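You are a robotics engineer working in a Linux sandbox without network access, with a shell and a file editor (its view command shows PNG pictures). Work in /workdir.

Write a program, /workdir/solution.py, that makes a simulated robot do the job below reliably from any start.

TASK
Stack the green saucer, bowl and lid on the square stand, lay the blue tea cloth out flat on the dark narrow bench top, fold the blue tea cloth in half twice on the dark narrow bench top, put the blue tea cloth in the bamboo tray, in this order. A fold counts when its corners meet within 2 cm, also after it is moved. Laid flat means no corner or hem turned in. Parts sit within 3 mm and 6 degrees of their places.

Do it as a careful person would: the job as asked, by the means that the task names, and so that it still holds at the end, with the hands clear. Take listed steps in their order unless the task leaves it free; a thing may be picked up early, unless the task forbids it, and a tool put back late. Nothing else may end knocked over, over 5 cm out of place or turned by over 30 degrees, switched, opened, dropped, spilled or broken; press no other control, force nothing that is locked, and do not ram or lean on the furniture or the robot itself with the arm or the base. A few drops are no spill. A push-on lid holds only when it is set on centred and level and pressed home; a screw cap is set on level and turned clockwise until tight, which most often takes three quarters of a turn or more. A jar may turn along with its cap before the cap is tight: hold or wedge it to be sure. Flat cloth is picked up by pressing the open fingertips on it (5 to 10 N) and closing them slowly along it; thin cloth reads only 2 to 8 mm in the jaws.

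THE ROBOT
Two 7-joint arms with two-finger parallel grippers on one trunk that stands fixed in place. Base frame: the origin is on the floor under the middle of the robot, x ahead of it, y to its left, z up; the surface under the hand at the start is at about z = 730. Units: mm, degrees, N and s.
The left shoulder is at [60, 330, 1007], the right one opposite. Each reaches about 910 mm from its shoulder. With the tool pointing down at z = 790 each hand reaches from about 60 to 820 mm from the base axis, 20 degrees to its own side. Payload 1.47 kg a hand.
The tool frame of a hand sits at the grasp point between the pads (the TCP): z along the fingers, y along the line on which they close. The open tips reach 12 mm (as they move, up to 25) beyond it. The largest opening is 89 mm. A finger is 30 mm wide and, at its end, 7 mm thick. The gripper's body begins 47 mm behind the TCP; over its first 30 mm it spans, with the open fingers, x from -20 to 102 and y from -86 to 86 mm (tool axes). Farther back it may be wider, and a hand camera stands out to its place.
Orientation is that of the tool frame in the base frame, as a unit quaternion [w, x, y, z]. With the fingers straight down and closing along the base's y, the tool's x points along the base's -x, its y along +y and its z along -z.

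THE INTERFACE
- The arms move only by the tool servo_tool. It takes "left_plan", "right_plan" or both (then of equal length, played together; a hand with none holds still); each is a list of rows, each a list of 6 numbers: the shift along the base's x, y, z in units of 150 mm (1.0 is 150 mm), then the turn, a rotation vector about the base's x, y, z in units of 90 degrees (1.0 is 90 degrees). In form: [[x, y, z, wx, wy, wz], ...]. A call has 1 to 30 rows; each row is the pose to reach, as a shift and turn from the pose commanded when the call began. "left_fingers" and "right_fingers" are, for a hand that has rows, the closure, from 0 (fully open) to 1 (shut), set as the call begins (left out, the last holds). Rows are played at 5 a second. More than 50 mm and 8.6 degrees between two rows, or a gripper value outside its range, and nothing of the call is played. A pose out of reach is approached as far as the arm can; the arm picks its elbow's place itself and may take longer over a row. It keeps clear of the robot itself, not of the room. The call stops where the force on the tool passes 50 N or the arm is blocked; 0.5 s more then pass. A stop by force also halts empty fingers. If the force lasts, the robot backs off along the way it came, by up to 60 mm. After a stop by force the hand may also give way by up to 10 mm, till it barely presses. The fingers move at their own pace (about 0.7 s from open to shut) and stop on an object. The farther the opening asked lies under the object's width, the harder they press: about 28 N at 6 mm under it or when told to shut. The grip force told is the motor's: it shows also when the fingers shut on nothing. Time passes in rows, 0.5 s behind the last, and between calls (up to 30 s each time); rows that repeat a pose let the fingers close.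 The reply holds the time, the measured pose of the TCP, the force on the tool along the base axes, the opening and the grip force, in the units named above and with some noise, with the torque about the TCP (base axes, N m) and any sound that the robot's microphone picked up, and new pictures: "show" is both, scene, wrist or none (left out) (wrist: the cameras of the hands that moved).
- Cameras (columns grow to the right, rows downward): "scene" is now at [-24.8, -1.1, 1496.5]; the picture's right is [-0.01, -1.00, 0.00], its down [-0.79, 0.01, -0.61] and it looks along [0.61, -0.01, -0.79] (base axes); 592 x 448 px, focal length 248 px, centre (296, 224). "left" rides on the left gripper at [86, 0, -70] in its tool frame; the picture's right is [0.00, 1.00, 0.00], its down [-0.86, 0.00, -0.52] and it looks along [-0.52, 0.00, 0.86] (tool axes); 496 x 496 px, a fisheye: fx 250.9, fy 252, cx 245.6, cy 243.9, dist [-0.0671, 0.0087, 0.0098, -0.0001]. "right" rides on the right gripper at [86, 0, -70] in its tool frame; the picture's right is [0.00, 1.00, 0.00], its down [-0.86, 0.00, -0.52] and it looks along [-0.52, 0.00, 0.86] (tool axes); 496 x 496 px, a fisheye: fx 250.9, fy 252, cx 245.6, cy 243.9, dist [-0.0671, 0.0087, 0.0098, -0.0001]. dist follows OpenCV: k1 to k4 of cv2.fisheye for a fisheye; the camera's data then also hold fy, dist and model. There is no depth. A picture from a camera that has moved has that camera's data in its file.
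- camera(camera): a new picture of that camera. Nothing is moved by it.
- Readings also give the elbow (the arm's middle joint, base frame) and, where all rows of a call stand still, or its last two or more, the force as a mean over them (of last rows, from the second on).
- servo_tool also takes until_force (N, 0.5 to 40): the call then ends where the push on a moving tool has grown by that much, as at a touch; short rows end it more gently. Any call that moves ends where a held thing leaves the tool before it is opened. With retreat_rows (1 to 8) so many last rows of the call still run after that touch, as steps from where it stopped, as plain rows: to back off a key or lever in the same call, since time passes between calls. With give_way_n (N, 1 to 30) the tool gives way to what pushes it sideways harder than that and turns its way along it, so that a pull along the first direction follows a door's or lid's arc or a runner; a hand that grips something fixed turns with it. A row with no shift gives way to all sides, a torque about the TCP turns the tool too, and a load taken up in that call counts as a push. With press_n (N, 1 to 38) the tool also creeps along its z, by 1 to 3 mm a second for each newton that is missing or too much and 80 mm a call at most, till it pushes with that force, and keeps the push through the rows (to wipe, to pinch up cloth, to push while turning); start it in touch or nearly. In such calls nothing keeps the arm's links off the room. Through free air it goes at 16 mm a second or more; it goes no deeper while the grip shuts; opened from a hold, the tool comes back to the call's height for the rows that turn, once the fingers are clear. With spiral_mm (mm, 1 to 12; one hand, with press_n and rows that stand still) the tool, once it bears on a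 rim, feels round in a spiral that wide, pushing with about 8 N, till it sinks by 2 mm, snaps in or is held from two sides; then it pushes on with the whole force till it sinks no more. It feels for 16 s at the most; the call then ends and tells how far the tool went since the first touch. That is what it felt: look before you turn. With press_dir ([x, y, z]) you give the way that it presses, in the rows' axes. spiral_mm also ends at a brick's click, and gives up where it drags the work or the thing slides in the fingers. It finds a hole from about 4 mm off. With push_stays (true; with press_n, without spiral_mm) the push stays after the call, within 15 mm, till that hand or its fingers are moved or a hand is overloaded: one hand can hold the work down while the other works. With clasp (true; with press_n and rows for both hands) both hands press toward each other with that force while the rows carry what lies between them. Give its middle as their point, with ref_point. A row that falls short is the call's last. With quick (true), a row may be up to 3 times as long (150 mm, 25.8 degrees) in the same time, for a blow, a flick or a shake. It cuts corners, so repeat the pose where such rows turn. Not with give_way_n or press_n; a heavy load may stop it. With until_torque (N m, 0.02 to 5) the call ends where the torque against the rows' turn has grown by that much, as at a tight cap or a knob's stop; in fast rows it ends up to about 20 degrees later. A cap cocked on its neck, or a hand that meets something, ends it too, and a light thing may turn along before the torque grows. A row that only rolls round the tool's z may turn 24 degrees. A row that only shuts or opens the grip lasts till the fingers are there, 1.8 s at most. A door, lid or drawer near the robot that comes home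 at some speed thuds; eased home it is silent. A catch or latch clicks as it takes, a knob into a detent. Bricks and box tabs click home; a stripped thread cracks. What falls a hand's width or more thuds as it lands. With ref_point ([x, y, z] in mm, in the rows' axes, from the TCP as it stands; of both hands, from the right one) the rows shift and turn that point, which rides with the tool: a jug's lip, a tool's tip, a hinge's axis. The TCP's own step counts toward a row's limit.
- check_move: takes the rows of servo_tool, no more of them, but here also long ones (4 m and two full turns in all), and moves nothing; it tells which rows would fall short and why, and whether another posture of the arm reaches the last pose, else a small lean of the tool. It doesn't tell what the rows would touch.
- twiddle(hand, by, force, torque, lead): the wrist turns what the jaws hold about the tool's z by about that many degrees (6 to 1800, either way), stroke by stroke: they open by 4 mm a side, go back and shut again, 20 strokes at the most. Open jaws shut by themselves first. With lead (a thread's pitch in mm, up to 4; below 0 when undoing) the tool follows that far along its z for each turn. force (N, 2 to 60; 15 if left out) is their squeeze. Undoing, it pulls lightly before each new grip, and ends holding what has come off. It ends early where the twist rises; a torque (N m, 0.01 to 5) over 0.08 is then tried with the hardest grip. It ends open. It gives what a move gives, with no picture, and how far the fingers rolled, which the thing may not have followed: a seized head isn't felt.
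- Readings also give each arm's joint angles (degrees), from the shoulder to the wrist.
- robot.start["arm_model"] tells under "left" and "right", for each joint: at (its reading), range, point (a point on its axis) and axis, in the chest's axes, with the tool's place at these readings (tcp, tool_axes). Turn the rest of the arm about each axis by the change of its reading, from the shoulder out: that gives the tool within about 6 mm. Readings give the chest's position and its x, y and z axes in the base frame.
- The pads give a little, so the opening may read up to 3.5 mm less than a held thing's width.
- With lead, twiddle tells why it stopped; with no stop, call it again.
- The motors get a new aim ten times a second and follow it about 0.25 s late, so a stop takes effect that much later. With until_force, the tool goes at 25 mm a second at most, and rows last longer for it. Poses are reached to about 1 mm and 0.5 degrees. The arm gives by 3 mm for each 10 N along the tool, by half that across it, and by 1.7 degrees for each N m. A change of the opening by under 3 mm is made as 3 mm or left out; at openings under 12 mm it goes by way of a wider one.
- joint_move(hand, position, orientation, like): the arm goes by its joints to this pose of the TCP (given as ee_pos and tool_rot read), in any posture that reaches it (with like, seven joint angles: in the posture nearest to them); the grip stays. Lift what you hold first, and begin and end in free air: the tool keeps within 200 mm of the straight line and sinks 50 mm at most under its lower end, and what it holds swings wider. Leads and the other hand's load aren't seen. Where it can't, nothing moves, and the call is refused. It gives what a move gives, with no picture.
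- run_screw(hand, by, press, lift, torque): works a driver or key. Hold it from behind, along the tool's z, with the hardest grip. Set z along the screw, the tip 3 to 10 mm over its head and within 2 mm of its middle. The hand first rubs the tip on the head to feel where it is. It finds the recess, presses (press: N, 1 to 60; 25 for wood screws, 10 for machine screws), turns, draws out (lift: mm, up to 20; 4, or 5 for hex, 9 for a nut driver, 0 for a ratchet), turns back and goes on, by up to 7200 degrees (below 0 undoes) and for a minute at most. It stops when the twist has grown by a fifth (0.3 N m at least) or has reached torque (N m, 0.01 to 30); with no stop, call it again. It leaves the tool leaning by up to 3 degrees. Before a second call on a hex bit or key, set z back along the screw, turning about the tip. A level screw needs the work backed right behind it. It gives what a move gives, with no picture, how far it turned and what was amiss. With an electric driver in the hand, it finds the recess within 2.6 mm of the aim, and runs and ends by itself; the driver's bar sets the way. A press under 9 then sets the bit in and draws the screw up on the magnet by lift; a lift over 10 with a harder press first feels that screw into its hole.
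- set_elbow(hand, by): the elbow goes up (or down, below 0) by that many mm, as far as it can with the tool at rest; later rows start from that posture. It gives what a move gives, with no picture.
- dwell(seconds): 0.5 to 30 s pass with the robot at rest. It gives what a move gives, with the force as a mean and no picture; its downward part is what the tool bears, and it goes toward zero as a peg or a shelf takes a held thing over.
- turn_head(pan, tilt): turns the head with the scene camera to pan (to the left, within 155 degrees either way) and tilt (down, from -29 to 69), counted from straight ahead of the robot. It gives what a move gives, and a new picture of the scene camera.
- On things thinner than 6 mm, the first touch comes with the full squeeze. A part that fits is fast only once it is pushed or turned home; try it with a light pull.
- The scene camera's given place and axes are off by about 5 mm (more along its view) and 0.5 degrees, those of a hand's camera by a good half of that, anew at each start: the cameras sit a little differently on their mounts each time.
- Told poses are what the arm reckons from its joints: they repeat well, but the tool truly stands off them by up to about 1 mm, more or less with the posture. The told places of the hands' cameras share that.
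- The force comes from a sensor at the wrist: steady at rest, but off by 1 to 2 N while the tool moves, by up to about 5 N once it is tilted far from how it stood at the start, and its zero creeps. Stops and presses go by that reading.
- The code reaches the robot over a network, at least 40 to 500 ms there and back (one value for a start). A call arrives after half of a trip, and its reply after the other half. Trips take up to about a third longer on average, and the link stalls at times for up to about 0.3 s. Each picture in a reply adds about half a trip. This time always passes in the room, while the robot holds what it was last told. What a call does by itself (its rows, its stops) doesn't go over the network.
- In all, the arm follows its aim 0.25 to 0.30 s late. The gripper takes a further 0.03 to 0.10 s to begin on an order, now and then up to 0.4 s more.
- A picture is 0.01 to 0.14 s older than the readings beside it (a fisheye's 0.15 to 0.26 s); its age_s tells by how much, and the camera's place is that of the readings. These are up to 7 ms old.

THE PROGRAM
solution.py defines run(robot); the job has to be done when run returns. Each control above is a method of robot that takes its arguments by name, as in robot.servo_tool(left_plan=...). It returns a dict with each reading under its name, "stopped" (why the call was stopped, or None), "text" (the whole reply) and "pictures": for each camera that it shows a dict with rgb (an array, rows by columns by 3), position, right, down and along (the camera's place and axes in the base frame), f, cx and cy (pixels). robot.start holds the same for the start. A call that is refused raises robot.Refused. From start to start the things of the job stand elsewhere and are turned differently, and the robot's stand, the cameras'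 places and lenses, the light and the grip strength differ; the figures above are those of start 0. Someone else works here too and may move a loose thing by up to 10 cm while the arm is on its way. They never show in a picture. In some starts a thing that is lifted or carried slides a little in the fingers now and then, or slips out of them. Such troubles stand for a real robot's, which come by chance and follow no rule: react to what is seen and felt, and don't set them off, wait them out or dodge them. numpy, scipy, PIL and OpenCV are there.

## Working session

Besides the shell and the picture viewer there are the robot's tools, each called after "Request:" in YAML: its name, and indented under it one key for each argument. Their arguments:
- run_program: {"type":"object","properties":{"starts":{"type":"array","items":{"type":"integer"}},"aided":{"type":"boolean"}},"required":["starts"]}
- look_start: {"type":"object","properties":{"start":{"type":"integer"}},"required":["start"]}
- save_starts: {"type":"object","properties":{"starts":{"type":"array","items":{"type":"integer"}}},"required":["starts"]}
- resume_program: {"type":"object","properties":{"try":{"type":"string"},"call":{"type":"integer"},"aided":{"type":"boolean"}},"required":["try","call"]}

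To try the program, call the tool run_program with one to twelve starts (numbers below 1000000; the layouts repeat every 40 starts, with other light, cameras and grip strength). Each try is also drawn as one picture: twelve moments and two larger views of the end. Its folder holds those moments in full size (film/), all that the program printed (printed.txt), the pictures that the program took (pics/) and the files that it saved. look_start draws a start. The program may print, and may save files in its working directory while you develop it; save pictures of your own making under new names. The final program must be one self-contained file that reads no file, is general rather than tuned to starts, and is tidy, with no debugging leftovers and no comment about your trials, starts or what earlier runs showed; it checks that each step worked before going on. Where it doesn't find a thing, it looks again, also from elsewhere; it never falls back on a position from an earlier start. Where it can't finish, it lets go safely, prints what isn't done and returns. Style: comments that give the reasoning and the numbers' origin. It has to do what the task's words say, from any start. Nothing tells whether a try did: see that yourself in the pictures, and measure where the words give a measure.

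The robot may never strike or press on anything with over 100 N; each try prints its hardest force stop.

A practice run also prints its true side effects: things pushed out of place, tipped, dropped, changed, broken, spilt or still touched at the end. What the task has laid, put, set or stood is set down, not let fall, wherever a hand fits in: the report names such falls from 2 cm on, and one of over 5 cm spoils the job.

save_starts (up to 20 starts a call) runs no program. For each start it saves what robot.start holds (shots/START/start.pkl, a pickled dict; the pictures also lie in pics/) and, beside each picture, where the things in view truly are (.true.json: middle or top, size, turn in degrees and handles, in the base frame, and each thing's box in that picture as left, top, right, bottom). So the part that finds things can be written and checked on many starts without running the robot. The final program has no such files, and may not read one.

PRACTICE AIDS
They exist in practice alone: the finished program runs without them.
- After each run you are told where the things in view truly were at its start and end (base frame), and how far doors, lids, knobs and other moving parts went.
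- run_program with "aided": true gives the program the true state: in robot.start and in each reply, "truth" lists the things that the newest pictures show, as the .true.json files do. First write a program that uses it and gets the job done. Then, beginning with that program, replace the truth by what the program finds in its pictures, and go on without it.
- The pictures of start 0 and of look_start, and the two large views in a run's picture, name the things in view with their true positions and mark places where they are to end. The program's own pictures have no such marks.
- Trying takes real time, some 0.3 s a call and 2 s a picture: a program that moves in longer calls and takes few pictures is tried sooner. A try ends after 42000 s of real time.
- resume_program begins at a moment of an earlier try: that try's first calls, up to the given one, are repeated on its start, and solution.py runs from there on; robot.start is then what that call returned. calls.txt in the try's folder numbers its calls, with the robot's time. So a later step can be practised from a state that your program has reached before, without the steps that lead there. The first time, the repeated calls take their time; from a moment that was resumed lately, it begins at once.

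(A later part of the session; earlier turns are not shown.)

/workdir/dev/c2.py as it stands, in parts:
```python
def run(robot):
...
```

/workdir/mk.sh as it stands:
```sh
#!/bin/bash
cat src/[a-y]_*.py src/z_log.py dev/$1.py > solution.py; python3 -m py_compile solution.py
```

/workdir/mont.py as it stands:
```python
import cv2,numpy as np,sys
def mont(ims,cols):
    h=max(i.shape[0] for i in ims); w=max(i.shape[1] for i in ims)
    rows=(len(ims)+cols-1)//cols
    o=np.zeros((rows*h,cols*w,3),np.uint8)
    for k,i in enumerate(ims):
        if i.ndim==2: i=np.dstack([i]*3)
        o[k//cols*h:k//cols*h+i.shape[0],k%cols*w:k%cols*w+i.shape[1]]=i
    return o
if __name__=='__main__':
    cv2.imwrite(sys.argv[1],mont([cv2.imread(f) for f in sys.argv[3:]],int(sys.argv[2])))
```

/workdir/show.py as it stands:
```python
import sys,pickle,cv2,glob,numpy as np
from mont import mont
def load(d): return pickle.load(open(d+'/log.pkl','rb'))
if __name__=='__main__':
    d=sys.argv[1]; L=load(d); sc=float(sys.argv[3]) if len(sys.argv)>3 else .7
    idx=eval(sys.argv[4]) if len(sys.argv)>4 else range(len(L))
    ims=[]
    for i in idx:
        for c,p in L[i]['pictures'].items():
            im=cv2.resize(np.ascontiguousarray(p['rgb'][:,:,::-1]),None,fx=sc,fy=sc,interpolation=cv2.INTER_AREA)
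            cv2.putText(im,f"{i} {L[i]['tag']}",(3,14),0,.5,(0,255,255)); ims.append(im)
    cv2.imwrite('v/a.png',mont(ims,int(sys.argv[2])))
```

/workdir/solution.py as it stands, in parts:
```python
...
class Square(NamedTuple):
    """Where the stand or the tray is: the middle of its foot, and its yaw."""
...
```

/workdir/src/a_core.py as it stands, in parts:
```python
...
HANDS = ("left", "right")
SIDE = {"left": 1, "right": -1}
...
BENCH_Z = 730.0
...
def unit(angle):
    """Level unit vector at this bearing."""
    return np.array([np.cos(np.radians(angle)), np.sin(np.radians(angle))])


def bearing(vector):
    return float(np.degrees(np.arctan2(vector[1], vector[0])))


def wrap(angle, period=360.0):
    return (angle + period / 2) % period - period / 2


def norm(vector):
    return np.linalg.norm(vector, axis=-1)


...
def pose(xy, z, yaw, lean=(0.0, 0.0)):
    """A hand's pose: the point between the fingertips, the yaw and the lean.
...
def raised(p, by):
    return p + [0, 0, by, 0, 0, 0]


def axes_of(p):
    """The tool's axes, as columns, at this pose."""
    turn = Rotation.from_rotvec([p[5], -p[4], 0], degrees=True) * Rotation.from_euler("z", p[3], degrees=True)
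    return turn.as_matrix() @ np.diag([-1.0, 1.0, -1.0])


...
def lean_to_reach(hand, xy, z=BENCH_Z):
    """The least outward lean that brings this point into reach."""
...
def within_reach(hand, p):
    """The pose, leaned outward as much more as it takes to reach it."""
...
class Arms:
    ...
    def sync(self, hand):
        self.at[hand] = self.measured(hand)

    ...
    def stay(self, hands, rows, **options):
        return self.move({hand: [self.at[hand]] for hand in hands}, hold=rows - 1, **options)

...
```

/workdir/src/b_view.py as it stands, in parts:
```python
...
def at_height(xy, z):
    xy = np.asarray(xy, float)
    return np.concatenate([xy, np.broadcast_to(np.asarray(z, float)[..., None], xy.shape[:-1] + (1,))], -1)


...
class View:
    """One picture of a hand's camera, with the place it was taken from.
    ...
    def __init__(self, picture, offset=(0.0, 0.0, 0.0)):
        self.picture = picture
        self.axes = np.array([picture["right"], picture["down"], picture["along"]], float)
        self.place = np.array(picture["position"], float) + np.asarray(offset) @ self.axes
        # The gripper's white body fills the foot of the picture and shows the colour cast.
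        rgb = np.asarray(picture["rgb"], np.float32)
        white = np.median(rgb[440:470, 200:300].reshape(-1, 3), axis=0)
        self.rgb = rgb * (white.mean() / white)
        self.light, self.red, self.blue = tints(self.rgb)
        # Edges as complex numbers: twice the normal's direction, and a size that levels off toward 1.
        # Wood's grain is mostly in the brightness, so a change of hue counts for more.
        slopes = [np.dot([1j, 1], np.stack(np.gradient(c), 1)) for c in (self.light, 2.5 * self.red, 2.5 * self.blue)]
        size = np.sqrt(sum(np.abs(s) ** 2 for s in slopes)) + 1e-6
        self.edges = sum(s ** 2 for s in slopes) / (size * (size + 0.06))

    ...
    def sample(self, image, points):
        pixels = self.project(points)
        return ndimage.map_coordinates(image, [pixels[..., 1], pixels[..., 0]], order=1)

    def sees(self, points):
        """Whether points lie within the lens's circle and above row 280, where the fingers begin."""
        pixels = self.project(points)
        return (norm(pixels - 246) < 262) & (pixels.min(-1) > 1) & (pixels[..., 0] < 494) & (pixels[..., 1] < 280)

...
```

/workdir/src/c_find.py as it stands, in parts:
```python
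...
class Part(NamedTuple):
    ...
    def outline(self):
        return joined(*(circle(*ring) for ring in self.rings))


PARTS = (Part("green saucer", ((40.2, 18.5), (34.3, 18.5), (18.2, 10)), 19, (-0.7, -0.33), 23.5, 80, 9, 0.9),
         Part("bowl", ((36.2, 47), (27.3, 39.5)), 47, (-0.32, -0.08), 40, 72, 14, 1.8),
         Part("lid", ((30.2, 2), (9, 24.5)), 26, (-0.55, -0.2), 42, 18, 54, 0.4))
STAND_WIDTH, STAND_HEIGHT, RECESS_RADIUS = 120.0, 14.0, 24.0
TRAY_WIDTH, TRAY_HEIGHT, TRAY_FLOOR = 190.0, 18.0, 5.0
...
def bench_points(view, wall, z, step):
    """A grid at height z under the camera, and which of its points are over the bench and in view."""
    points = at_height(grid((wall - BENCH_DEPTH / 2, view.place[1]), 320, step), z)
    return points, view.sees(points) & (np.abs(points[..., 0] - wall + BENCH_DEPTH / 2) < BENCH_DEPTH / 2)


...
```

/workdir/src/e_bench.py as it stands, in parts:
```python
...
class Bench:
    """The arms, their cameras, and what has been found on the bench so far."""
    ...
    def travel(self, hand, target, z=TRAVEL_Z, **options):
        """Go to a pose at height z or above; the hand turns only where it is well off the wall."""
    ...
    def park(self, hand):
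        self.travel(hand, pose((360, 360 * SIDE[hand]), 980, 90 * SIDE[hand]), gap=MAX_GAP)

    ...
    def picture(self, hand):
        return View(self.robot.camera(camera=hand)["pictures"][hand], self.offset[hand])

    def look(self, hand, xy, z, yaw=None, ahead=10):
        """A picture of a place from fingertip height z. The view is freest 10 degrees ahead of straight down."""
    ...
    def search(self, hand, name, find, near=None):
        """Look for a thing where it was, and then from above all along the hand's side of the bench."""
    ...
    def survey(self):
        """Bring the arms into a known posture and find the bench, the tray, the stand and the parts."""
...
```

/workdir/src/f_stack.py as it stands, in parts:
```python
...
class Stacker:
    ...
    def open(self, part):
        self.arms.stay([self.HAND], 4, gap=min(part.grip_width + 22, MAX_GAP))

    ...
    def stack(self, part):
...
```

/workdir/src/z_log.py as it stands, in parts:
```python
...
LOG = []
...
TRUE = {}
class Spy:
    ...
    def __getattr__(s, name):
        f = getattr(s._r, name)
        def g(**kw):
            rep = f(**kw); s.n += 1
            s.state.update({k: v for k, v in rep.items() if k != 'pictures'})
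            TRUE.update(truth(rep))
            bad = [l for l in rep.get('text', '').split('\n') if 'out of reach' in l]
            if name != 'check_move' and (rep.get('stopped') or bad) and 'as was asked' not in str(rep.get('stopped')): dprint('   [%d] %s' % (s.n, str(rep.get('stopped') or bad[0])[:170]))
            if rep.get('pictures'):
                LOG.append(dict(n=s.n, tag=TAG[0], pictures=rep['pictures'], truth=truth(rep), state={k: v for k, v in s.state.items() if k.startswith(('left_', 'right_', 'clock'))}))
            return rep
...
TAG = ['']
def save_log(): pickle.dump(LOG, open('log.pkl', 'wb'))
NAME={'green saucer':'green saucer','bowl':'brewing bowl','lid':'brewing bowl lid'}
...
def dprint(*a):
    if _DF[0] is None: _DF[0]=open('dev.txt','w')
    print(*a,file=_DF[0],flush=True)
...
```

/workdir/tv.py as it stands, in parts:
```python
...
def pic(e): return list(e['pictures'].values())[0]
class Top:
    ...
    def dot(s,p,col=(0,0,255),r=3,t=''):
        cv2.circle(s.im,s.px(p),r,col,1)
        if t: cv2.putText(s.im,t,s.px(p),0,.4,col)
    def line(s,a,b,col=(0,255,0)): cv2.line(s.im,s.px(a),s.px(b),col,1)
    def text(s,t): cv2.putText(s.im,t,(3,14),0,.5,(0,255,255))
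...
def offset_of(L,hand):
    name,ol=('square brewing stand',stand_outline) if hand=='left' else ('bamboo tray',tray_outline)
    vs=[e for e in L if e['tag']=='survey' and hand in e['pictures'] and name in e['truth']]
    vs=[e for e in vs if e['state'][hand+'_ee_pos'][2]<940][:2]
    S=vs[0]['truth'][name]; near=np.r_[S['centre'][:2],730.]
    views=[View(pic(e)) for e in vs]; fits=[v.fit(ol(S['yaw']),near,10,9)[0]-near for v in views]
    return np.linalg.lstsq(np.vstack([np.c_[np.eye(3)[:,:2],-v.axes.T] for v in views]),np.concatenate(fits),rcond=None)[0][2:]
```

View /workdir/v/a.png

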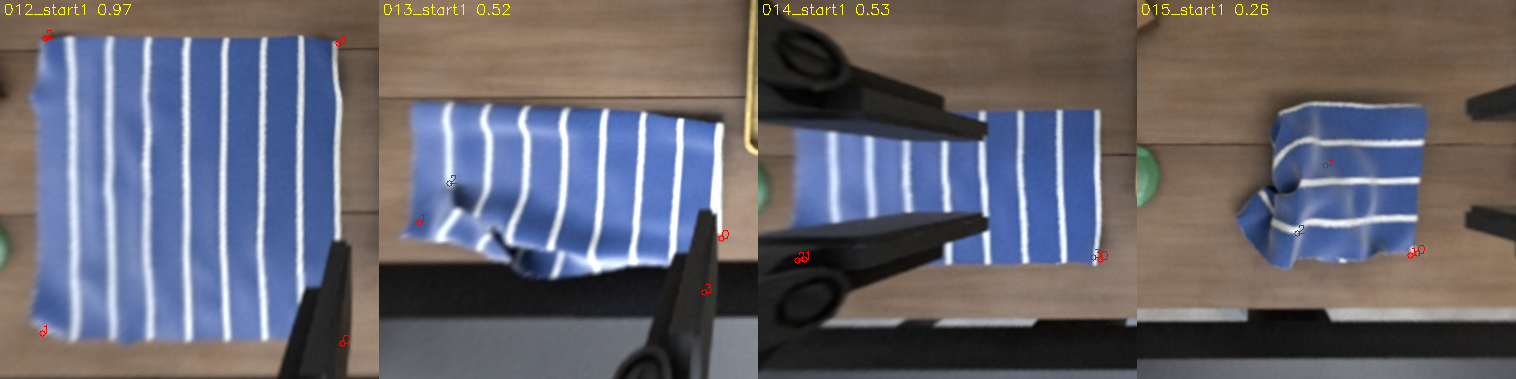

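```bash
cd /workdir && cat > src/d_cloth.py <<'E'


# ---------------------------------------------------------------- finding the cloth

CLOTH = 270.0
PITCH = CLOTH / 8       # of the white stripes; the first runs along one edge, so the opposite edge is plain


class Corner(NamedTuple):
    """A tip of the cloth's outline."""
    place: np.ndarray
    sides: np.ndarray   # directions of the two sides, away from the tip: onward round the outline, and back
    arc: float          # how far round the outline it lies
    likeness: float     # to a real corner, from 0 to 1; a fold can make a tip too
    crossed: int        # the side on which the stripes end
    striped: bool       # whether a stripe runs along the other side


class Cloth:
    """The cloth's outline, anticlockwise at 1 mm steps, as one picture shows it at height z."""

    def __init__(self, view, outline, z, whole):
        self.view, self.outline, self.z, self.whole = view, outline, z, whole
        self.middle = (outline.min(0) + outline.max(0)) / 2
        self.area = cv2.contourArea(outline.astype(np.float32))

    def tips(self):
        """The outline's tips, each compared with the stripes of a real corner."""
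        count = len(self.outline)
        onward, back = (np.roll(self.outline, shift, 0) - self.outline for shift in (-16, 16))
        angle = np.degrees(np.angle((back @ [1, 1j]) / (onward @ [1, 1j]))) % 360
        sharpest = (angle == ndimage.minimum_filter1d(angle, 33, mode="wrap")) & (angle < 150)
        tips = []
        for i in np.flatnonzero(sharpest):
            runs = [self.outline[(i + way * np.arange(4, 28)) % count] for way in (1, -1)]
            sides = np.array([np.linalg.svd(run - run.mean(0))[2][0] for run in runs])
            sides *= np.sign([[side @ (run[-1] - run[0])] for side, run in zip(sides, runs)])
            opening = np.degrees(np.arccos(np.clip(sides[0] @ sides[1], -1, 1)))
            if 35 < opening < 140:
                along = np.linalg.solve(sides.T * [1, -1], runs[1].mean(0) - runs[0].mean(0))[0]
                place = runs[0].mean(0) + along * sides[0]
                likeness, crossed, striped = max((self.likeness(place, sides, crossed, striped), crossed, striped)
                                                 for crossed in (0, 1) for striped in (False, True))
                squareness = np.exp(-((opening - 90) / 40) ** 2 - (norm(place - self.outline[i]) / 12) ** 2)
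                tips.append(Corner(place, sides, i, max(likeness, 0) * squareness, crossed, striped))
        return tips

    def likeness(self, place, sides, crossed, striped):
        """Correlation of the pattern near a tip with one kind of corner, allowing for some crumpling."""
        u, v = np.meshgrid(np.arange(3.0, 48), np.arange(3.0, 26, 2))
        best = -1.0
        for skew in np.arange(-0.3, 0.31, 0.15):
            points = place + (u + skew * v * u / PITCH)[..., None] * sides[crossed] + v[..., None] * sides[1 - crossed]
            white = np.clip(self.view.sample(self.view.red - self.view.blue, at_height(points, self.z)), -1, 0)
            for second in np.arange(-6, 4.1, 2) + (PITCH + 2.5 if striped else PITCH - 2.5):
                pattern = np.exp(-((u - second) / 4) ** 2) + striped * np.exp(-((u - 2.5) / 4) ** 2)
                best = max(best, np.corrcoef(white.ravel(), pattern.ravel())[0, 1])
        return best


def find_cloth(view, wall, z=BENCH_Z + 1):
    """The largest blue patch with its white stripes, or None."""
    points, free = bench_points(view, wall, z, 1.0)
    warm, light = view.sample(view.red - view.blue, points), view.sample(view.light, points)
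    blue = free & (warm < -0.12) & (view.sample(view.blue, points) > 0.1)
    brown = free & (warm > 0.18)
    if not (blue.any() and brown.any()):
        return None
    near_blue = ndimage.binary_dilation(blue, iterations=7)
    white = free & near_blue & (warm < 0.5 * np.median(warm[brown])) & (light > np.median(light[brown]) - 0.3)
    mask = ndimage.binary_opening(ndimage.binary_closing(blue | white, iterations=2), iterations=2)
    contours = cv2.findContours(mask.astype(np.uint8), cv2.RETR_EXTERNAL, cv2.CHAIN_APPROX_NONE)[0]
    cells = max(contours, key=cv2.contourArea, default=np.zeros((1, 1, 2), np.int32))
    if cv2.contourArea(cells) < 3000:
        return None
    rim = points[cells[:, 0, 1], cells[:, 0, 0]]
    whole = all(view.sees(rim + [*(5 * unit(angle)), 0]).all() for angle in (0, 90, 180, 270))
    rim = ndimage.gaussian_filter1d(rim[:, :2], 1.5, axis=0, mode="wrap")
    if cv2.contourArea(rim.astype(np.float32), oriented=True) < 0:
        rim = rim[::-1]
    arc = np.cumsum(norm(rim - np.roll(rim, 1, 0)))
    steps = np.arange(arc[0], arc[-1])
    return Cloth(view, np.stack([np.interp(steps, arc, column) for column in rim.T], -1), z, whole)
E
cat > t13.py <<'E'
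from tv import *
def draw(cl,c=None,half=150,step=.8,name=''):
    t=Top(cl.view,cl.middle,half,step); t.text(name+(' whole' if cl.whole else ' cut'))
    for p in cl.outline[::4]: t.dot(p,(0,255,0),0)
    for k in cl.tips():
        t.dot(k.place,(0,255,255),2,'%.2f%s'%(k.likeness,'S' if k.striped else 'P'))
        t.line(k.place,k.place+30*k.sides[k.crossed],(0,0,255)); t.line(k.place,k.place+30*k.sides[1-k.crossed],(255,255,0))
    if c:
        for i,p in enumerate(c['own_corners']): t.dot(p,(255,0,255),4)
    return t.im
if __name__=='__main__':
  ims=[]
  for d in ['027_start0','027_start14','030_start27','030_start32','031_start46','031_start47']:
    L=load('runs/'+d); off=offset_of(L,'right')
    for e in [e for e in L if e['tag']=='heap'][1:]:
        c=e['truth']['blue tea cloth']; wall=e['truth']['dark narrow bench top']['top'][0]+222
        t0=time.time(); cl=find_cloth(View(pic(e),off),wall); ims.append(draw(cl,c,name=d))
  print(time.time()-t0)
  cv2.imwrite('v/a.png',mont(ims,4))
E
python t13.py
```

```text
0.306225061416626
```

View /workdir/v/a.png

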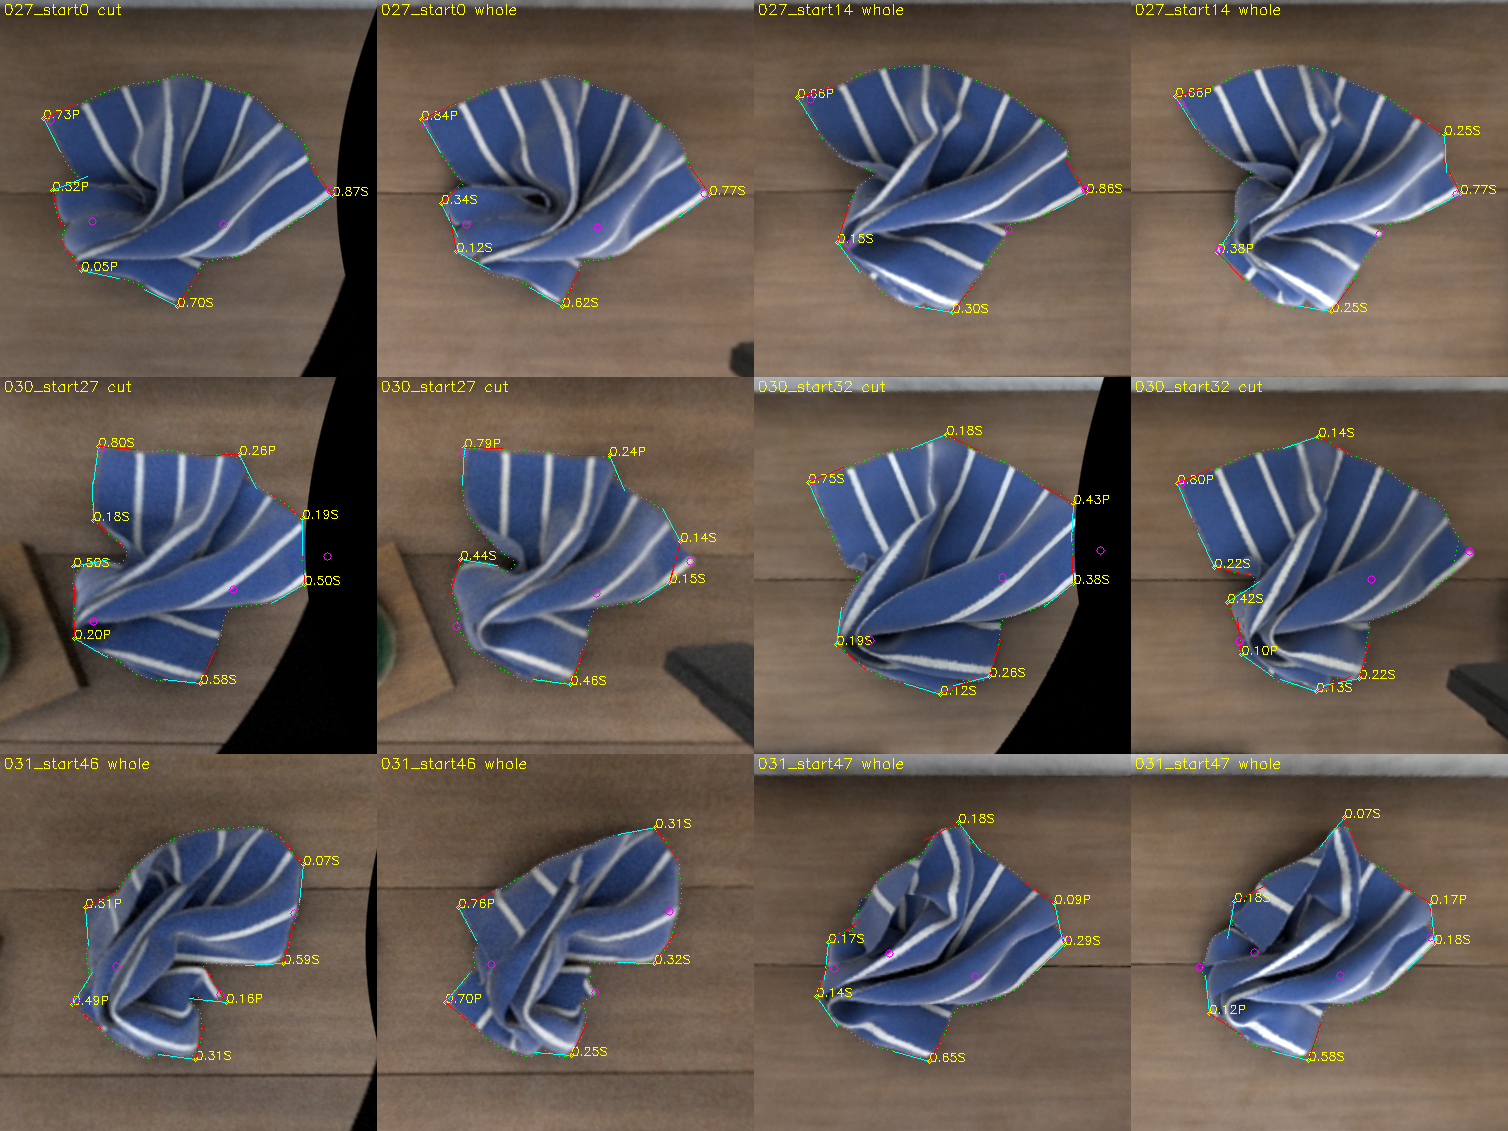

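```bash
cd /workdir && python - <<'E'
import re
s=open('src/d_cloth.py').read()
s=s.replace("""            white = np.clip(self.view.sample(self.view.red - self.view.blue, at_height(points, self.z)), -1, 0)
""","""            # In green the bench is as dark as the blue, so only a stripe is bright.
            white = self.view.sample(self.view.rgb[..., 1], at_height(points, self.z))
""")
s=s.replace("""    def tips(self):""","""    def shows_in(self, view):
        \"\"\"Whether another picture has the cloth where this one has it.\"\"\"
        along = np.gradient(self.outline, axis=0)
        inward = along[:, ::-1] * [-1, 1]
        agree = []
        for way in (1, -1):
            points = at_height(self.outline + 12 * way * inward, self.z)
            points = points[view.sees(points)]
            agree += list((view.sample(view.red - view.blue, points) < 0.12) == (way > 0))
        return len(agree) < 40 or np.mean(agree) > 0.8

    def tips(self):""")
open('src/d_cloth.py','w').write(s)
E
cat > src/g_spread.py <<'E'


# ---------------------------------------------------------------- handling the cloth

class Disturbed(Exception):
    """The cloth was moved, missed or lost in the middle of a step: look at it again."""


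class Hands:
    """What the hands can do with a cloth."""

    def __init__(self, bench):
        self.bench = bench
        self.arms = bench.arms
        self.last_seen = None

    def lane(self):
        """The y range that is free between the tray and the stand."""
        def half(thing, width):
            return width / 2 * np.abs(unit(thing.yaw)).sum()
        tray, stand = self.bench.tray, self.bench.stand
        return tray.place[1] + half(tray, TRAY_WIDTH), stand.place[1] - half(stand, STAND_WIDTH)

    def see(self, hand, near=None, z=BENCH_Z + 1, height=940):
        """The cloth's whole outline, seen from above."""
        bench = self.bench
        near = self.last_seen if near is None else near
        for _ in range(4):
            cloth = None if near is None else find_cloth(bench.look(hand, near, height, LAYING_YAW[hand]), bench.wall, z)
            if cloth is None:
                cloth = bench.search(hand, "cloth", lambda view: find_cloth(view, bench.wall, z))
            near = self.last_seen = cloth.middle
            if cloth.whole:
                break
        dev_cloth(cloth)  # DEV
        return cloth

    def move(self, ways, **options):
        trouble = self.arms.move(ways, **options)
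        if trouble:
            raise Disturbed(trouble)

    def touch(self, cloth, poses, opening, force):
        """Bring the open fingertips down on the cloth and press."""
        for hand, p in poses.items():
            self.bench.travel(hand, raised(p, 110), gap=opening)
        self.move({hand: [raised(p, 9)] for hand, p in poses.items()}, step=25, hold=1)
        if not cloth.shows_in(self.bench.picture(next(iter(poses)))):
            raise Disturbed("the cloth was moved")
        self.arms.stay(poses, 5, press_n=force)

    def pinch(self, cloth, poses, opening, force, stages, rise):
        """Gather a pleat between the fingertips. They shut off the bench, so that it is drawn in evenly."""
        arms = self.arms
        self.touch(cloth, poses, opening, force)
        for gap in stages:
            arms.stay(poses, 3, press_n=force, gap=gap)
        arms.move({hand: [raised(arms.at[hand], rise)] for hand in poses}, hold=1)
        arms.stay(poses, 5, gap=0)
        for hand in poses:
            arms.sync(hand)
        dev_state('pinched')  # DEV
        self.check_held(poses)

    def holds(self, hand):
        return 0.8 < self.arms.gap(hand) < 14

    def check_held(self, hands):
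        if not all(self.holds(hand) for hand in hands):
            raise Disturbed("the fingers are empty")

    def withdraw(self, hands):
        self.arms.move({hand: [raised(self.arms.at[hand], 40), within_reach(hand, raised(self.arms.at[hand], 130))]
                        for hand in hands}, step=25)


LAYING_YAW = {"left": 90.0, "right": -270.0}    # jaws along x, and both cameras on the side away from the stack


def apart(left, right):
    """The level distance between the two grippers' bodies at these poses."""
    body = np.array([(-22, -86), (102, -86), (115, 0), (102, 86), (-22, 86), (-50, 30), (-50, -30)], float)
    hulls = [(p[:2] + body @ axes_of(p)[:2, :2].T).astype(np.float32) for p in (left, right)]
    return -max(cv2.pointPolygonTest(a, tuple(map(float, point)), True) for a, b in (hulls, hulls[::-1]) for point in b)


class Grip(NamedTuple):
    """Where to pinch a corner, and the direction in which the hem to be held up leaves it."""
    place: np.ndarray
    hem: float


class Spreader(Hands):
    """Lays the cloth flat: holds it up by two neighbouring corners and draws it over the bench's front edge."""

    ALONG, INSET = 15.0, 25.0   # of a pinch from its corner: half a finger's width; and room for a finger on either side
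    OPENING = 34.0

    def grip_at(self, corner, side):
        hem = corner.sides[side]
        inward = hem[::-1] * ([-1, 1] if side == 0 else [1, -1])
        along = self.ALONG + self.INSET * max(corner.sides[0] @ corner.sides[1], 0)
        return Grip(corner.place + along * hem + self.INSET * inward, bearing(hem))

    def pairs(self, cloth):
        """Pairs of grips, the likeliest to be neighbouring corners first."""
        tips, found = cloth.tips(), []
        for a in tips:
            for b in tips:
                span, arc = norm(a.place - b.place), (b.arc - a.arc) % len(cloth.outline)
                if not 130 < span < CLOTH + 20:
                    continue
                # The stripes cross the hem between a striped and a plain corner, and run along that between like ones.
                crossed = (a.crossed == 0, b.crossed == 1)
                matching = crossed == (a.striped != b.striped,) * 2
                worth = a.likeness + b.likeness + 0.3 * matching + 0.4 * np.exp(-((arc - CLOTH) / 50) ** 2) + span / 1000
                found.append((worth, (self.grip_at(a, 0), self.grip_at(b, 1))))
        return sorted(found, key=lambda pair: -pair[0])

    def plan(self, grips, lane):
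        """Poses for the pinches, the yaws at which the hem is then straight along y, and the least room they leave."""
        def options(hand, grip):
            toward_other = -90 * SIDE[hand]
            for yaw in grip.hem + np.arange(-540, 541, 180):
                for skew in (0, -12, 12, -24, 24):
                    p = pose(grip.place, BENCH_Z, yaw + skew)
                    for turn in wrap(toward_other - grip.hem) + np.array([-360, 0, 360]):
                        end = pose((self.bench.edge + CLOTH, lane + SIDE[hand] * (CLOTH / 2 - self.ALONG)), BENCH_Z, p[3] + turn)
                        room = min(self.bench.room(hand, q, self.OPENING) for q in (p, end))
                        room = min(room, 30 - 3 * norm(lean_to_reach(hand, p[:2])))
                        if abs(turn) < 200 and room > -200:
                            yield min(room, 15) - abs(skew) / 6 - abs(turn) / 60, p, end[3]

        plans = []
        for order in (grips, grips[::-1]):
            left, right = (list(options(hand, grip)) for hand, grip in zip(HANDS, order))
            crossing = min((order[0].place - order[1].place)[1] + 60, 0)
            plans += [(a[0] + b[0] + min(apart(a[1], b[1]) - 5, 0) + crossing - 30,
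                       dict(zip(HANDS, (a[1], b[1]))), dict(zip(HANDS, (a[2], b[2])))) for a in left for b in right]
        return max(plans, key=lambda plan: plan[0], default=(-np.inf, None, None))

    def hold_up(self, yaws, lane):
        """Lift the pinched corners till the cloth hangs free, swing them into line with y and stretch the hem."""
        arms, top = self.arms, BENCH_Z + CLOTH + 25
        start = {hand: arms.at[hand] for hand in HANDS}
        across = (start["left"] - start["right"])[:2]
        middle = (start["left"] + start["right"])[:2] / 2
        span = min(norm(across), self.SPAN)

        def line(share, x, y, z, span):
            heading = bearing(across) + share * wrap(90 - bearing(across))
            return {hand: within_reach(hand, pose([x, y] + SIDE[hand] * span / 2 * unit(heading), z,
                                                  start[hand][3] + share * (yaws[hand] - start[hand][3]))) for hand in HANDS}

        x = min(middle[0], self.bench.edge + 150)
        stops = [line(0, *middle, BENCH_Z + 100, span), line(0, x, middle[1], top - 60, span)]
        stops += [line(share, x, middle[1] + share * (lane - middle[1]), top, span) for share in (0.33, 0.67, 1)]
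        self.move({hand: [stop[hand] for stop in stops] for hand in HANDS}, step=25, hold=2)
        dev_state('up')  # DEV
        self.check_held(HANDS)
        # Points that are nearer to each other than two corners come taut sooner.
        arms.move({hand: [p] for hand, p in line(1, x, lane, top, self.SPAN).items()}, step=2, until_force=3)
        dev_state('taut')  # DEV
        self.check_held(HANDS)

    SPAN = CLOTH - 2 * ALONG - 3

    def lay(self):
        arms, edge = self.arms, self.bench.edge

        def ways(*stops):
            return {hand: [within_reach(hand, pose((edge + x, arms.at[hand][1]), BENCH_Z + z, arms.at[hand][3]))
                           for x, z in stops] for hand in HANDS}

        hanging = CLOTH - self.INSET
        self.move(ways((-15, hanging + 50)), step=25, hold=3)
        self.move(ways((-15, hanging - 45), (100, 110), (200, 35), (hanging - 10, 14), (hanging - 5, 7)), step=20, hold=1)
        dev_state('drawn')  # DEV
        arms.stay(HANDS, 3, gap=12)
        arms.stay(HANDS, 4, press_n=4)
        arms.stay(HANDS, 3, press_n=4, gap=self.OPENING + 4)
        dev_state('opened')  # DEV
        arms.move({hand: [arms.at[hand] + [22, 2 * SIDE[hand], 0, 0, 0, 0]] for hand in HANDS}, step=4, press_n=4)
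        dev_state('ironed')  # DEV
        self.withdraw(HANDS)
        self.last_seen = np.array([edge + 15 + CLOTH / 2, np.mean([arms.at[hand][1] for hand in HANDS])])

    def once(self, cloth):
        lane = np.mean(self.lane())
        choices = [(worth, self.plan(grips, lane)) for worth, grips in self.pairs(cloth)[:3]]
        worth, (room, poses, yaws) = choices[0]
        dprint('pairs', [(round(w, 2), round(p[0])) for w, p in choices], poses, yaws)  # DEV
        self.pinch(cloth, poses, self.OPENING, 7, [14], 4)
        self.hold_up(yaws, lane)
        self.lay()
E
cat >> src/z_log.py <<'E'
SPY=[None]
def tc(): return TRUE.get('blue tea cloth')
def dev_state(tag):
    s=SPY[0].state; c=tc(); o=''
    if c:
        C=np.array(c['own_corners']); o=' '.join('%.0f,%.0f,%.0f'%(p[0],p[1],p[2]-730) for p in C)+' top%.0f open%.2f'%(c['top_z']-730,c['lies_open'])
    dprint(' %-7s t%.0f gap %.1f %.1f Fy %.1f %.1f y %.0f %.0f |'%(tag,s['clock'],s['left_finger_gap'],s['right_finger_gap'],s['left_contact_force'][1],s['right_contact_force'][1],s['left_ee_pos'][1],s['right_ee_pos'][1]),o)
def dev_cloth(cloth):
    LOG[-1]['offset']=cloth.view.place-np.array(cloth.view.picture['position']); LOG[-1]['see']=cloth.z
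    dev_state('see'+('' if cloth.whole else '-cut'))
def quick_survey(robot):
    robot=Spy(robot); SPY[0]=robot
    B=Bench(robot); TAG[0]='survey'
    B.search_part=lambda p: None
    B.survey(); B.parts={p:B.stand.place+[0,0,p.seat] for p in PARTS}
    dprint('edge %.0f'%B.edge,'offset',B.offset,'calls',robot.n); TAG[0]='cloth'
    return robot,B
E
cat > dev/c6.py <<'E'
def run(robot):
    t0=_time.time()
    robot,B=quick_survey(robot)
    try:
        S=Spreader(B); dprint('lane',S.lane())
        cloth=S.see('left',np.array([B.wall-170,np.mean(S.lane())]))
        S.once(cloth)
        B.park('right'); S.see('left')
    except (Failed,Disturbed) as e: print('FAILED',e)
    finally:
        save_log(); print(robot.n,'calls',round(_time.time()-t0))
E
./mk.sh c6; python t13.py
cat > cv.py <<'E'
# python cv.py cols run_dirs... : top views of all cloth looks
from t13 import *
ims=[]
for d in sys.argv[2:]:
    for e in load(d):
        if 'see' not in e: continue
        p=dict(pic(e)); p['position']=np.array(p['position'])+e['offset']
        wall=e['truth']['dark narrow bench top']['top'][0]+222 if 'dark narrow bench top' in e['truth'] else wall
        cl=find_cloth(View(p),wall,e['see']); ims.append(draw(cl,e['truth'].get('blue tea cloth'),170,340/(1560/int(sys.argv[1])),d[5:].replace('_start',':')+' #%d'%e['n']))
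cv2.imwrite('v/a.png',mont(ims,int(sys.argv[1])))
E
```

```text
0.286421537399292
```

Request:
run_program:
  starts: [1,5]
  aided: true

```text
start 1: the program ran to its end; ended at 82 s after 35 calls; force stops 0; side effects: tea cloth is still touched; picture: runs/032_start1/film.png
truly, at the start (base frame, mm): square brewing stand middle [482.0, 231.0, 737.0], turned -56.0 degrees; green saucer middle [543.0, 388.0, 739.0], turned 115.0 degrees; brewing bowl middle [338.0, 314.0, 753.0], turned 161.0 degrees; brewing bowl lid middle [320.0, 195.0, 743.0], turned -113.0 degrees; blue tea cloth middle [406.0, 15.0, 746.0], its own corners [[394.0, -30.0, 731.0], [380.0, 67.0, 732.0], [483.0, 100.0, 731.0], [424.0, -120.0, 731.0]], 35% lying open; dark narrow bench top top [424.0, -265.0, 730.0], turned -90.0 degrees; cloth tray top [400.0, -255.0, 735.0], turned -90.0 degrees; bamboo tray middle [400.0, -255.0, 739.0], turned -90.0 degrees
truly, at the end (base frame, mm): square brewing stand middle [482.0, 231.0, 737.0], turned -56.0 degrees; green saucer middle [543.0, 388.0, 739.0], turned 115.0 degrees; brewing bowl middle [338.0, 314.0, 753.0], turned 161.0 degrees; brewing bowl lid middle [320.0, 195.0, 743.0], turned -113.0 degrees; blue tea cloth middle [408.0, 13.0, 746.0], its own corners [[395.0, -35.0, 731.0], [380.0, 67.0, 732.0], [490.0, 101.0, 731.0], [421.0, -111.0, 731.0]], 35% lying open; dark narrow bench top top [424.0, -265.0, 730.0], turned -90.0 degrees; cloth tray top [400.0, -255.0, 735.0], turned -90.0 degrees; bamboo tray middle [400.0, -255.0, 739.0], turned -90.0 degrees; upper lantern storey middle [310.0, -455.0, 750.0], turned -90.0 degrees; large lantern roof middle [435.0, -500.0, 753.0], turned -90.0 degrees
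FAILED the fingers are empty
35 calls 75

start 5: the program ran to its end; ended at 81 s after 36 calls; force stops 0; side effects: tea cloth is still touched; picture: runs/032_start5/film.png
truly, at the start (base frame, mm): square brewing stand middle [564.0, 241.0, 737.0], turned 133.0 degrees; green saucer middle [523.0, 412.0, 739.0], turned -14.0 degrees; brewing bowl middle [396.0, 398.0, 753.0], turned -38.0 degrees; brewing bowl lid middle [372.0, 276.0, 743.0], turned -160.0 degrees; blue tea cloth middle [547.0, -3.0, 748.0], its own corners [[526.0, -46.0, 733.0], [513.0, 74.0, 731.0], [614.0, 91.0, 731.0], [568.0, -135.0, 731.0]], 35% lying open; dark narrow bench top top [524.0, -265.0, 730.0], turned -90.0 degrees; cloth tray top [500.0, -255.0, 735.0], turned -90.0 degrees; bamboo tray middle [500.0, -255.0, 739.0], turned -90.0 degrees
truly, at the end (base frame, mm): square brewing stand middle [564.0, 241.0, 737.0], turned 133.0 degrees; green saucer middle [523.0, 412.0, 739.0], turned -14.0 degrees; brewing bowl middle [396.0, 398.0, 753.0], turned -38.0 degrees; brewing bowl lid middle [372.0, 276.0, 743.0], turned -160.0 degrees; blue tea cloth middle [552.0, -11.0, 758.0], its own corners [[531.0, -52.0, 731.0], [512.0, 74.0, 731.0], [636.0, 71.0, 731.0], [576.0, -125.0, 783.0]], 31% lying open; dark narrow bench top top [524.0, -265.0, 730.0], turned -90.0 degrees; cloth tray top [500.0, -255.0, 735.0], turned -90.0 degrees; bamboo tray middle [500.0, -255.0, 739.0], turned -90.0 degrees; finished pagoda lantern middle [677.0, -530.0, 869.0], turned -90.0 degrees
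FAILED stopped in row 3 (left hand): the held thing left the tool; the commanded pose is now the measured one
36 calls 93
```

```bash
cd /workdir && cat runs/032_start1/dev.txt runs/032_start5/dev.txt; python - <<'E'
from tv import *
ims=[]
for d in ['runs/032_start1','runs/032_start5']:
    L=load(d)
    for e in L[-2:]: ims.append(np.ascontiguousarray(pic(e)['rgb'][:,:,::-1]))
cv2.imwrite('v/a.png',cv2.resize(mont(ims,4),None,fx=.78,fy=.78,interpolation=cv2.INTER_AREA))
E
```

```text
edge 200 offset {'left': array([ 2.6, -2. , -0.6]), 'right': array([ 1.2,  4.4, -2.2])} calls 24
lane (np.float64(-159.96829856574715), np.float64(148.19194700135068))
 see     t54 gap 88.9 88.9 Fy 0.1 -0.1 y 25 -360 | 394,-30,1 380,67,2 483,100,1 424,-120,1 top58 open0.35
pairs [(np.float64(2.64), -7), (np.float64(1.94), -5), (np.float64(1.93), -46)] {'left': array([469.7,  78.2, 730. , 137.3,   0. ,   0. ]), 'right': array([ 422.4,  -91.9,  730. , -311.2,    0. ,    0. ])} {'left': np.float64(114.0), 'right': np.float64(-258.0)}
 pinched t81 gap 0.8 2.3 Fy 0.0 0.1 y 78 -92 | 395,-35,1 380,67,2 490,101,1 421,-111,1 top60 open0.35
edge 305 offset {'left': array([ 0.4, -1.9, -2.7]), 'right': array([ 0.3,  1.9, -5.9])} calls 24
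lane (np.float64(-161.85517108398582), np.float64(156.0353058901406))
 see     t53 gap 89.0 89.0 Fy 0.3 -0.1 y 28 -360 | 526,-46,3 513,74,1 614,91,1 568,-135,1 top60 open0.35
pairs [(np.float64(2.72), -7), (np.float64(2.02), -4), (np.float64(1.88), -10)] {'left': array([601.7,  69.5, 730. , 129.6,   0. ,   0. ]), 'right': array([ 568. , -106.9,  730. , -315.3,    0. ,    0. ])} {'left': np.float64(102.0), 'right': np.float64(-258.0)}
 pinched t80 gap 5.8 1.6 Fy 0.4 0.1 y 69 -107 | 527,-49,1 513,74,1 602,81,1 561,-126,0 top61 open0.32
   [36] stopped in row 3 (left hand): the held thing left the tool; the commanded pose is now the measured one
```

View /workdir/v/a.png

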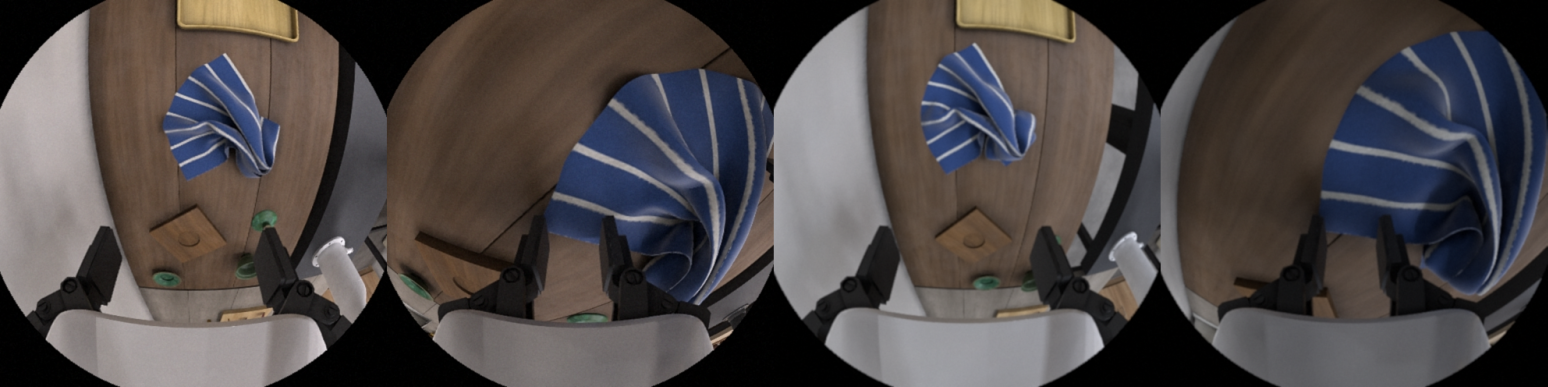

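```bash
cd /workdir && python - <<'E'
s=open('src/z_log.py').read()
s=s.replace("""        def g(**kw):
            rep = f(**kw); s.n += 1""","""        def g(**kw):
            if BEN[0] is not None: STATES[s.n]=snapshot(BEN[0])
            rep = f(**kw); s.n += 1""")
s=s.replace("def save_log(): pickle.dump(LOG, open('log.pkl', 'wb'))","""BEN=[None]; STATES={}
def snapshot(B):
    return dict(wall=B.wall,offset={h:list(v) for h,v in B.offset.items()},stand=B.stand and [list(B.stand.place),B.stand.yaw],tray=B.tray and [list(B.tray.place),B.tray.yaw],at={h:list(v) for h,v in B.arms.at.items()})
def save_log():
    if BEN[0] is not None: STATES[SPY[0].n]=snapshot(BEN[0])
    pickle.dump(LOG, open('log.pkl', 'wb')); pickle.dump(STATES, open('states.pkl','wb'))""")
s=s.replace("""    B=Bench(robot); TAG[0]='survey'
    B.search_part=lambda p: None
    B.survey(); B.parts""","""    B=Bench(robot); TAG[0]='survey'; BEN[0]=B
    B.search_part=lambda p: None
    if STATE:
        robot.n=STATE['n']; B.wall=STATE['wall']; B.offset={h:np.array(v) for h,v in STATE['offset'].items()}
        B.stand,B.tray=(Square(np.array(STATE[k][0]),STATE[k][1]) for k in('stand','tray')); B.arms.at={h:np.array(v) for h,v in STATE['at'].items()}
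    else: B.survey()
    B.parts""")
open('src/z_log.py','w').write(s)
E
cat > mk.sh <<'E'
#!/bin/bash
# mk.sh NAME [run_dir call]
cat src/[a-y]_*.py src/z_log.py dev/$1.py > solution.py
if [ -n "$2" ]; then python3 - >> solution.py <<P
import pickle,json
s=pickle.load(open('runs/$2/states.pkl','rb'))[$3]; s['n']=$3
print('STATE='+json.dumps(s,default=float))
P
else echo "STATE=None" >> solution.py; fi
python3 -m py_compile solution.py
E
python - <<'E'
s=open('/workdir/src/g_spread.py').read()
a=s.index("    def plan(self, grips, lane):"); b=s.index("    def hold_up(")
s=s[:a]+'''    def options(self, hand, grip, lane):
        """The best few ways to take a grip: their worth, the pose, and the yaw at which the hem then runs along y."""
        end = (self.bench.edge + CLOTH, lane + SIDE[hand] * self.SPAN / 2)
        turn = wrap(-90 * SIDE[hand] - grip.hem)
        found = []
        for square_on in (90 * SIDE[hand] - turn, 270 * SIDE[hand] - turn):
            for skew in (0, -10, 10, -20, 20):
                p = pose(grip.place, BENCH_Z, square_on + skew)
                room = min(self.bench.room(hand, q, self.OPENING) for q in (p, pose(end, BENCH_Z, p[3] + turn)))
                found.append((min(room - 10, 0) - 3 * norm(lean_to_reach(hand, p[:2])) - abs(skew) / 4, p, p[3] + turn))
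        return sorted(found, key=lambda option: -option[0])[:6]

    def plan(self, grips, lane):
        """The worth of the best way to take two grips, 0 if nothing is tight; and its poses and last yaws."""
        plans = []
        for order in (grips, grips[::-1]):
            crossing = min((order[0].place - order[1].place)[1] + 60, 0)
            left, right = (self.options(hand, grip, lane) for hand, grip in zip(HANDS, order))
            plans += [(a[0] + b[0] + min(apart(a[1], b[1]), 0) + crossing,
                       dict(zip(HANDS, (a[1], b[1]))), dict(zip(HANDS, (a[2], b[2])))) for a in left for b in right]
        return max(plans, key=lambda plan: plan[0])

'''+s[b:]
s=s.replace("ALONG, INSET = 15.0, 25.0 ","ALONG, INSET = 17.0, 30.0 ").replace("OPENING = 34.0","OPENING = 36.0")
s=s.replace("self.pinch(cloth, poses, self.OPENING, 7, [14], 4)","self.pinch(cloth, poses, self.OPENING, 7, [0], 4)")
s=s.replace("""            arms.stay(poses, 3, press_n=force, gap=gap)
""","""            arms.stay(poses, 4, press_n=force, gap=gap)
""")
open('/workdir/src/g_spread.py','w').write(s)
E
./mk.sh c6
```

```text
(no output)
```

Request:
run_program:
  starts: [1,5]
  aided: true

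```text
start 1: the program ran to its end; ended at 118 s after 48 calls; force stops 0; side effects: none; picture: runs/033_start1/film.png
truly, at the start (base frame, mm): square brewing stand middle [482.0, 231.0, 737.0], turned -56.0 degrees; green saucer middle [543.0, 388.0, 739.0], turned 115.0 degrees; brewing bowl middle [338.0, 314.0, 753.0], turned 161.0 degrees; brewing bowl lid middle [320.0, 195.0, 743.0], turned -113.0 degrees; blue tea cloth middle [406.0, 15.0, 746.0], its own corners [[394.0, -30.0, 731.0], [380.0, 67.0, 732.0], [483.0, 100.0, 731.0], [424.0, -120.0, 731.0]], 35% lying open; dark narrow bench top top [424.0, -265.0, 730.0], turned -90.0 degrees; cloth tray top [400.0, -255.0, 735.0], turned -90.0 degrees; bamboo tray middle [400.0, -255.0, 739.0], turned -90.0 degrees
truly, at the end (base frame, mm): square brewing stand middle [482.0, 231.0, 737.0], turned -56.0 degrees; green saucer middle [543.0, 388.0, 739.0], turned 115.0 degrees; brewing bowl middle [338.0, 314.0, 753.0], turned 161.0 degrees; brewing bowl lid middle [320.0, 195.0, 743.0], turned -113.0 degrees; blue tea cloth middle [352.0, -9.0, 732.0], its own corners [[216.0, -149.0, 731.0], [219.0, 119.0, 731.0], [485.0, 127.0, 731.0], [488.0, -139.0, 731.0]], 94% lying open; dark narrow bench top top [424.0, -265.0, 730.0], turned -90.0 degrees; cloth tray top [400.0, -255.0, 735.0], turned -90.0 degrees; upper lantern storey middle [310.0, -455.0, 750.0], turned -90.0 degrees; bamboo tray middle [400.0, -255.0, 739.0], turned -90.0 degrees; large lantern roof middle [435.0, -500.0, 753.0], turned -90.0 degrees; finished pagoda lantern middle [578.0, -530.0, 869.0], turned -90.0 degrees; lantern floor middle [310.0, -555.0, 745.0], turned -90.0 degrees; frog finial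 middle [300.0, -670.0, 746.0], turned -90.0 degrees; lantern plinth middle [440.0, -680.0, 748.0], turned -90.0 degrees
48 calls 189

start 5: the program ran to its end; ended at 116 s after 48 calls; force stops 0; side effects: none; picture: runs/033_start5/film.png
truly, at the start (base frame, mm): square brewing stand middle [564.0, 241.0, 737.0], turned 133.0 degrees; green saucer middle [523.0, 412.0, 739.0], turned -14.0 degrees; brewing bowl middle [396.0, 398.0, 753.0], turned -38.0 degrees; brewing bowl lid middle [372.0, 276.0, 743.0], turned -160.0 degrees; blue tea cloth middle [547.0, -3.0, 748.0], its own corners [[526.0, -46.0, 733.0], [513.0, 74.0, 731.0], [614.0, 91.0, 731.0], [568.0, -135.0, 731.0]], 35% lying open; dark narrow bench top top [524.0, -265.0, 730.0], turned -90.0 degrees; cloth tray top [500.0, -255.0, 735.0], turned -90.0 degrees; bamboo tray middle [500.0, -255.0, 739.0], turned -90.0 degrees
truly, at the end (base frame, mm): square brewing stand middle [564.0, 241.0, 737.0], turned 133.0 degrees; green saucer middle [523.0, 412.0, 739.0], turned -14.0 degrees; brewing bowl middle [396.0, 398.0, 753.0], turned -38.0 degrees; brewing bowl lid middle [372.0, 276.0, 743.0], turned -160.0 degrees; blue tea cloth middle [452.0, -4.0, 731.0], its own corners [[312.0, -140.0, 733.0], [322.0, 131.0, 732.0], [585.0, 132.0, 731.0], [573.0, -129.0, 730.0]], 99% lying open; dark narrow bench top top [524.0, -265.0, 730.0], turned -90.0 degrees; cloth tray top [500.0, -255.0, 735.0], turned -90.0 degrees; upper lantern storey middle [410.0, -455.0, 750.0], turned -90.0 degrees; bamboo tray middle [500.0, -255.0, 739.0], turned -90.0 degrees; lantern floor middle [410.0, -555.0, 745.0], turned -90.0 degrees; large lantern roof middle [535.0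, -500.0, 753.0], turned -90.0 degrees; finished pagoda lantern middle [677.0, -530.0, 869.0], turned -90.0 degrees; frog finial middle [400.0, -670.0, 746.0], turned -90.0 degrees; lantern plinth middle [539.0, -680.0, 748.0], turned -90.0 degrees
48 calls 181
```

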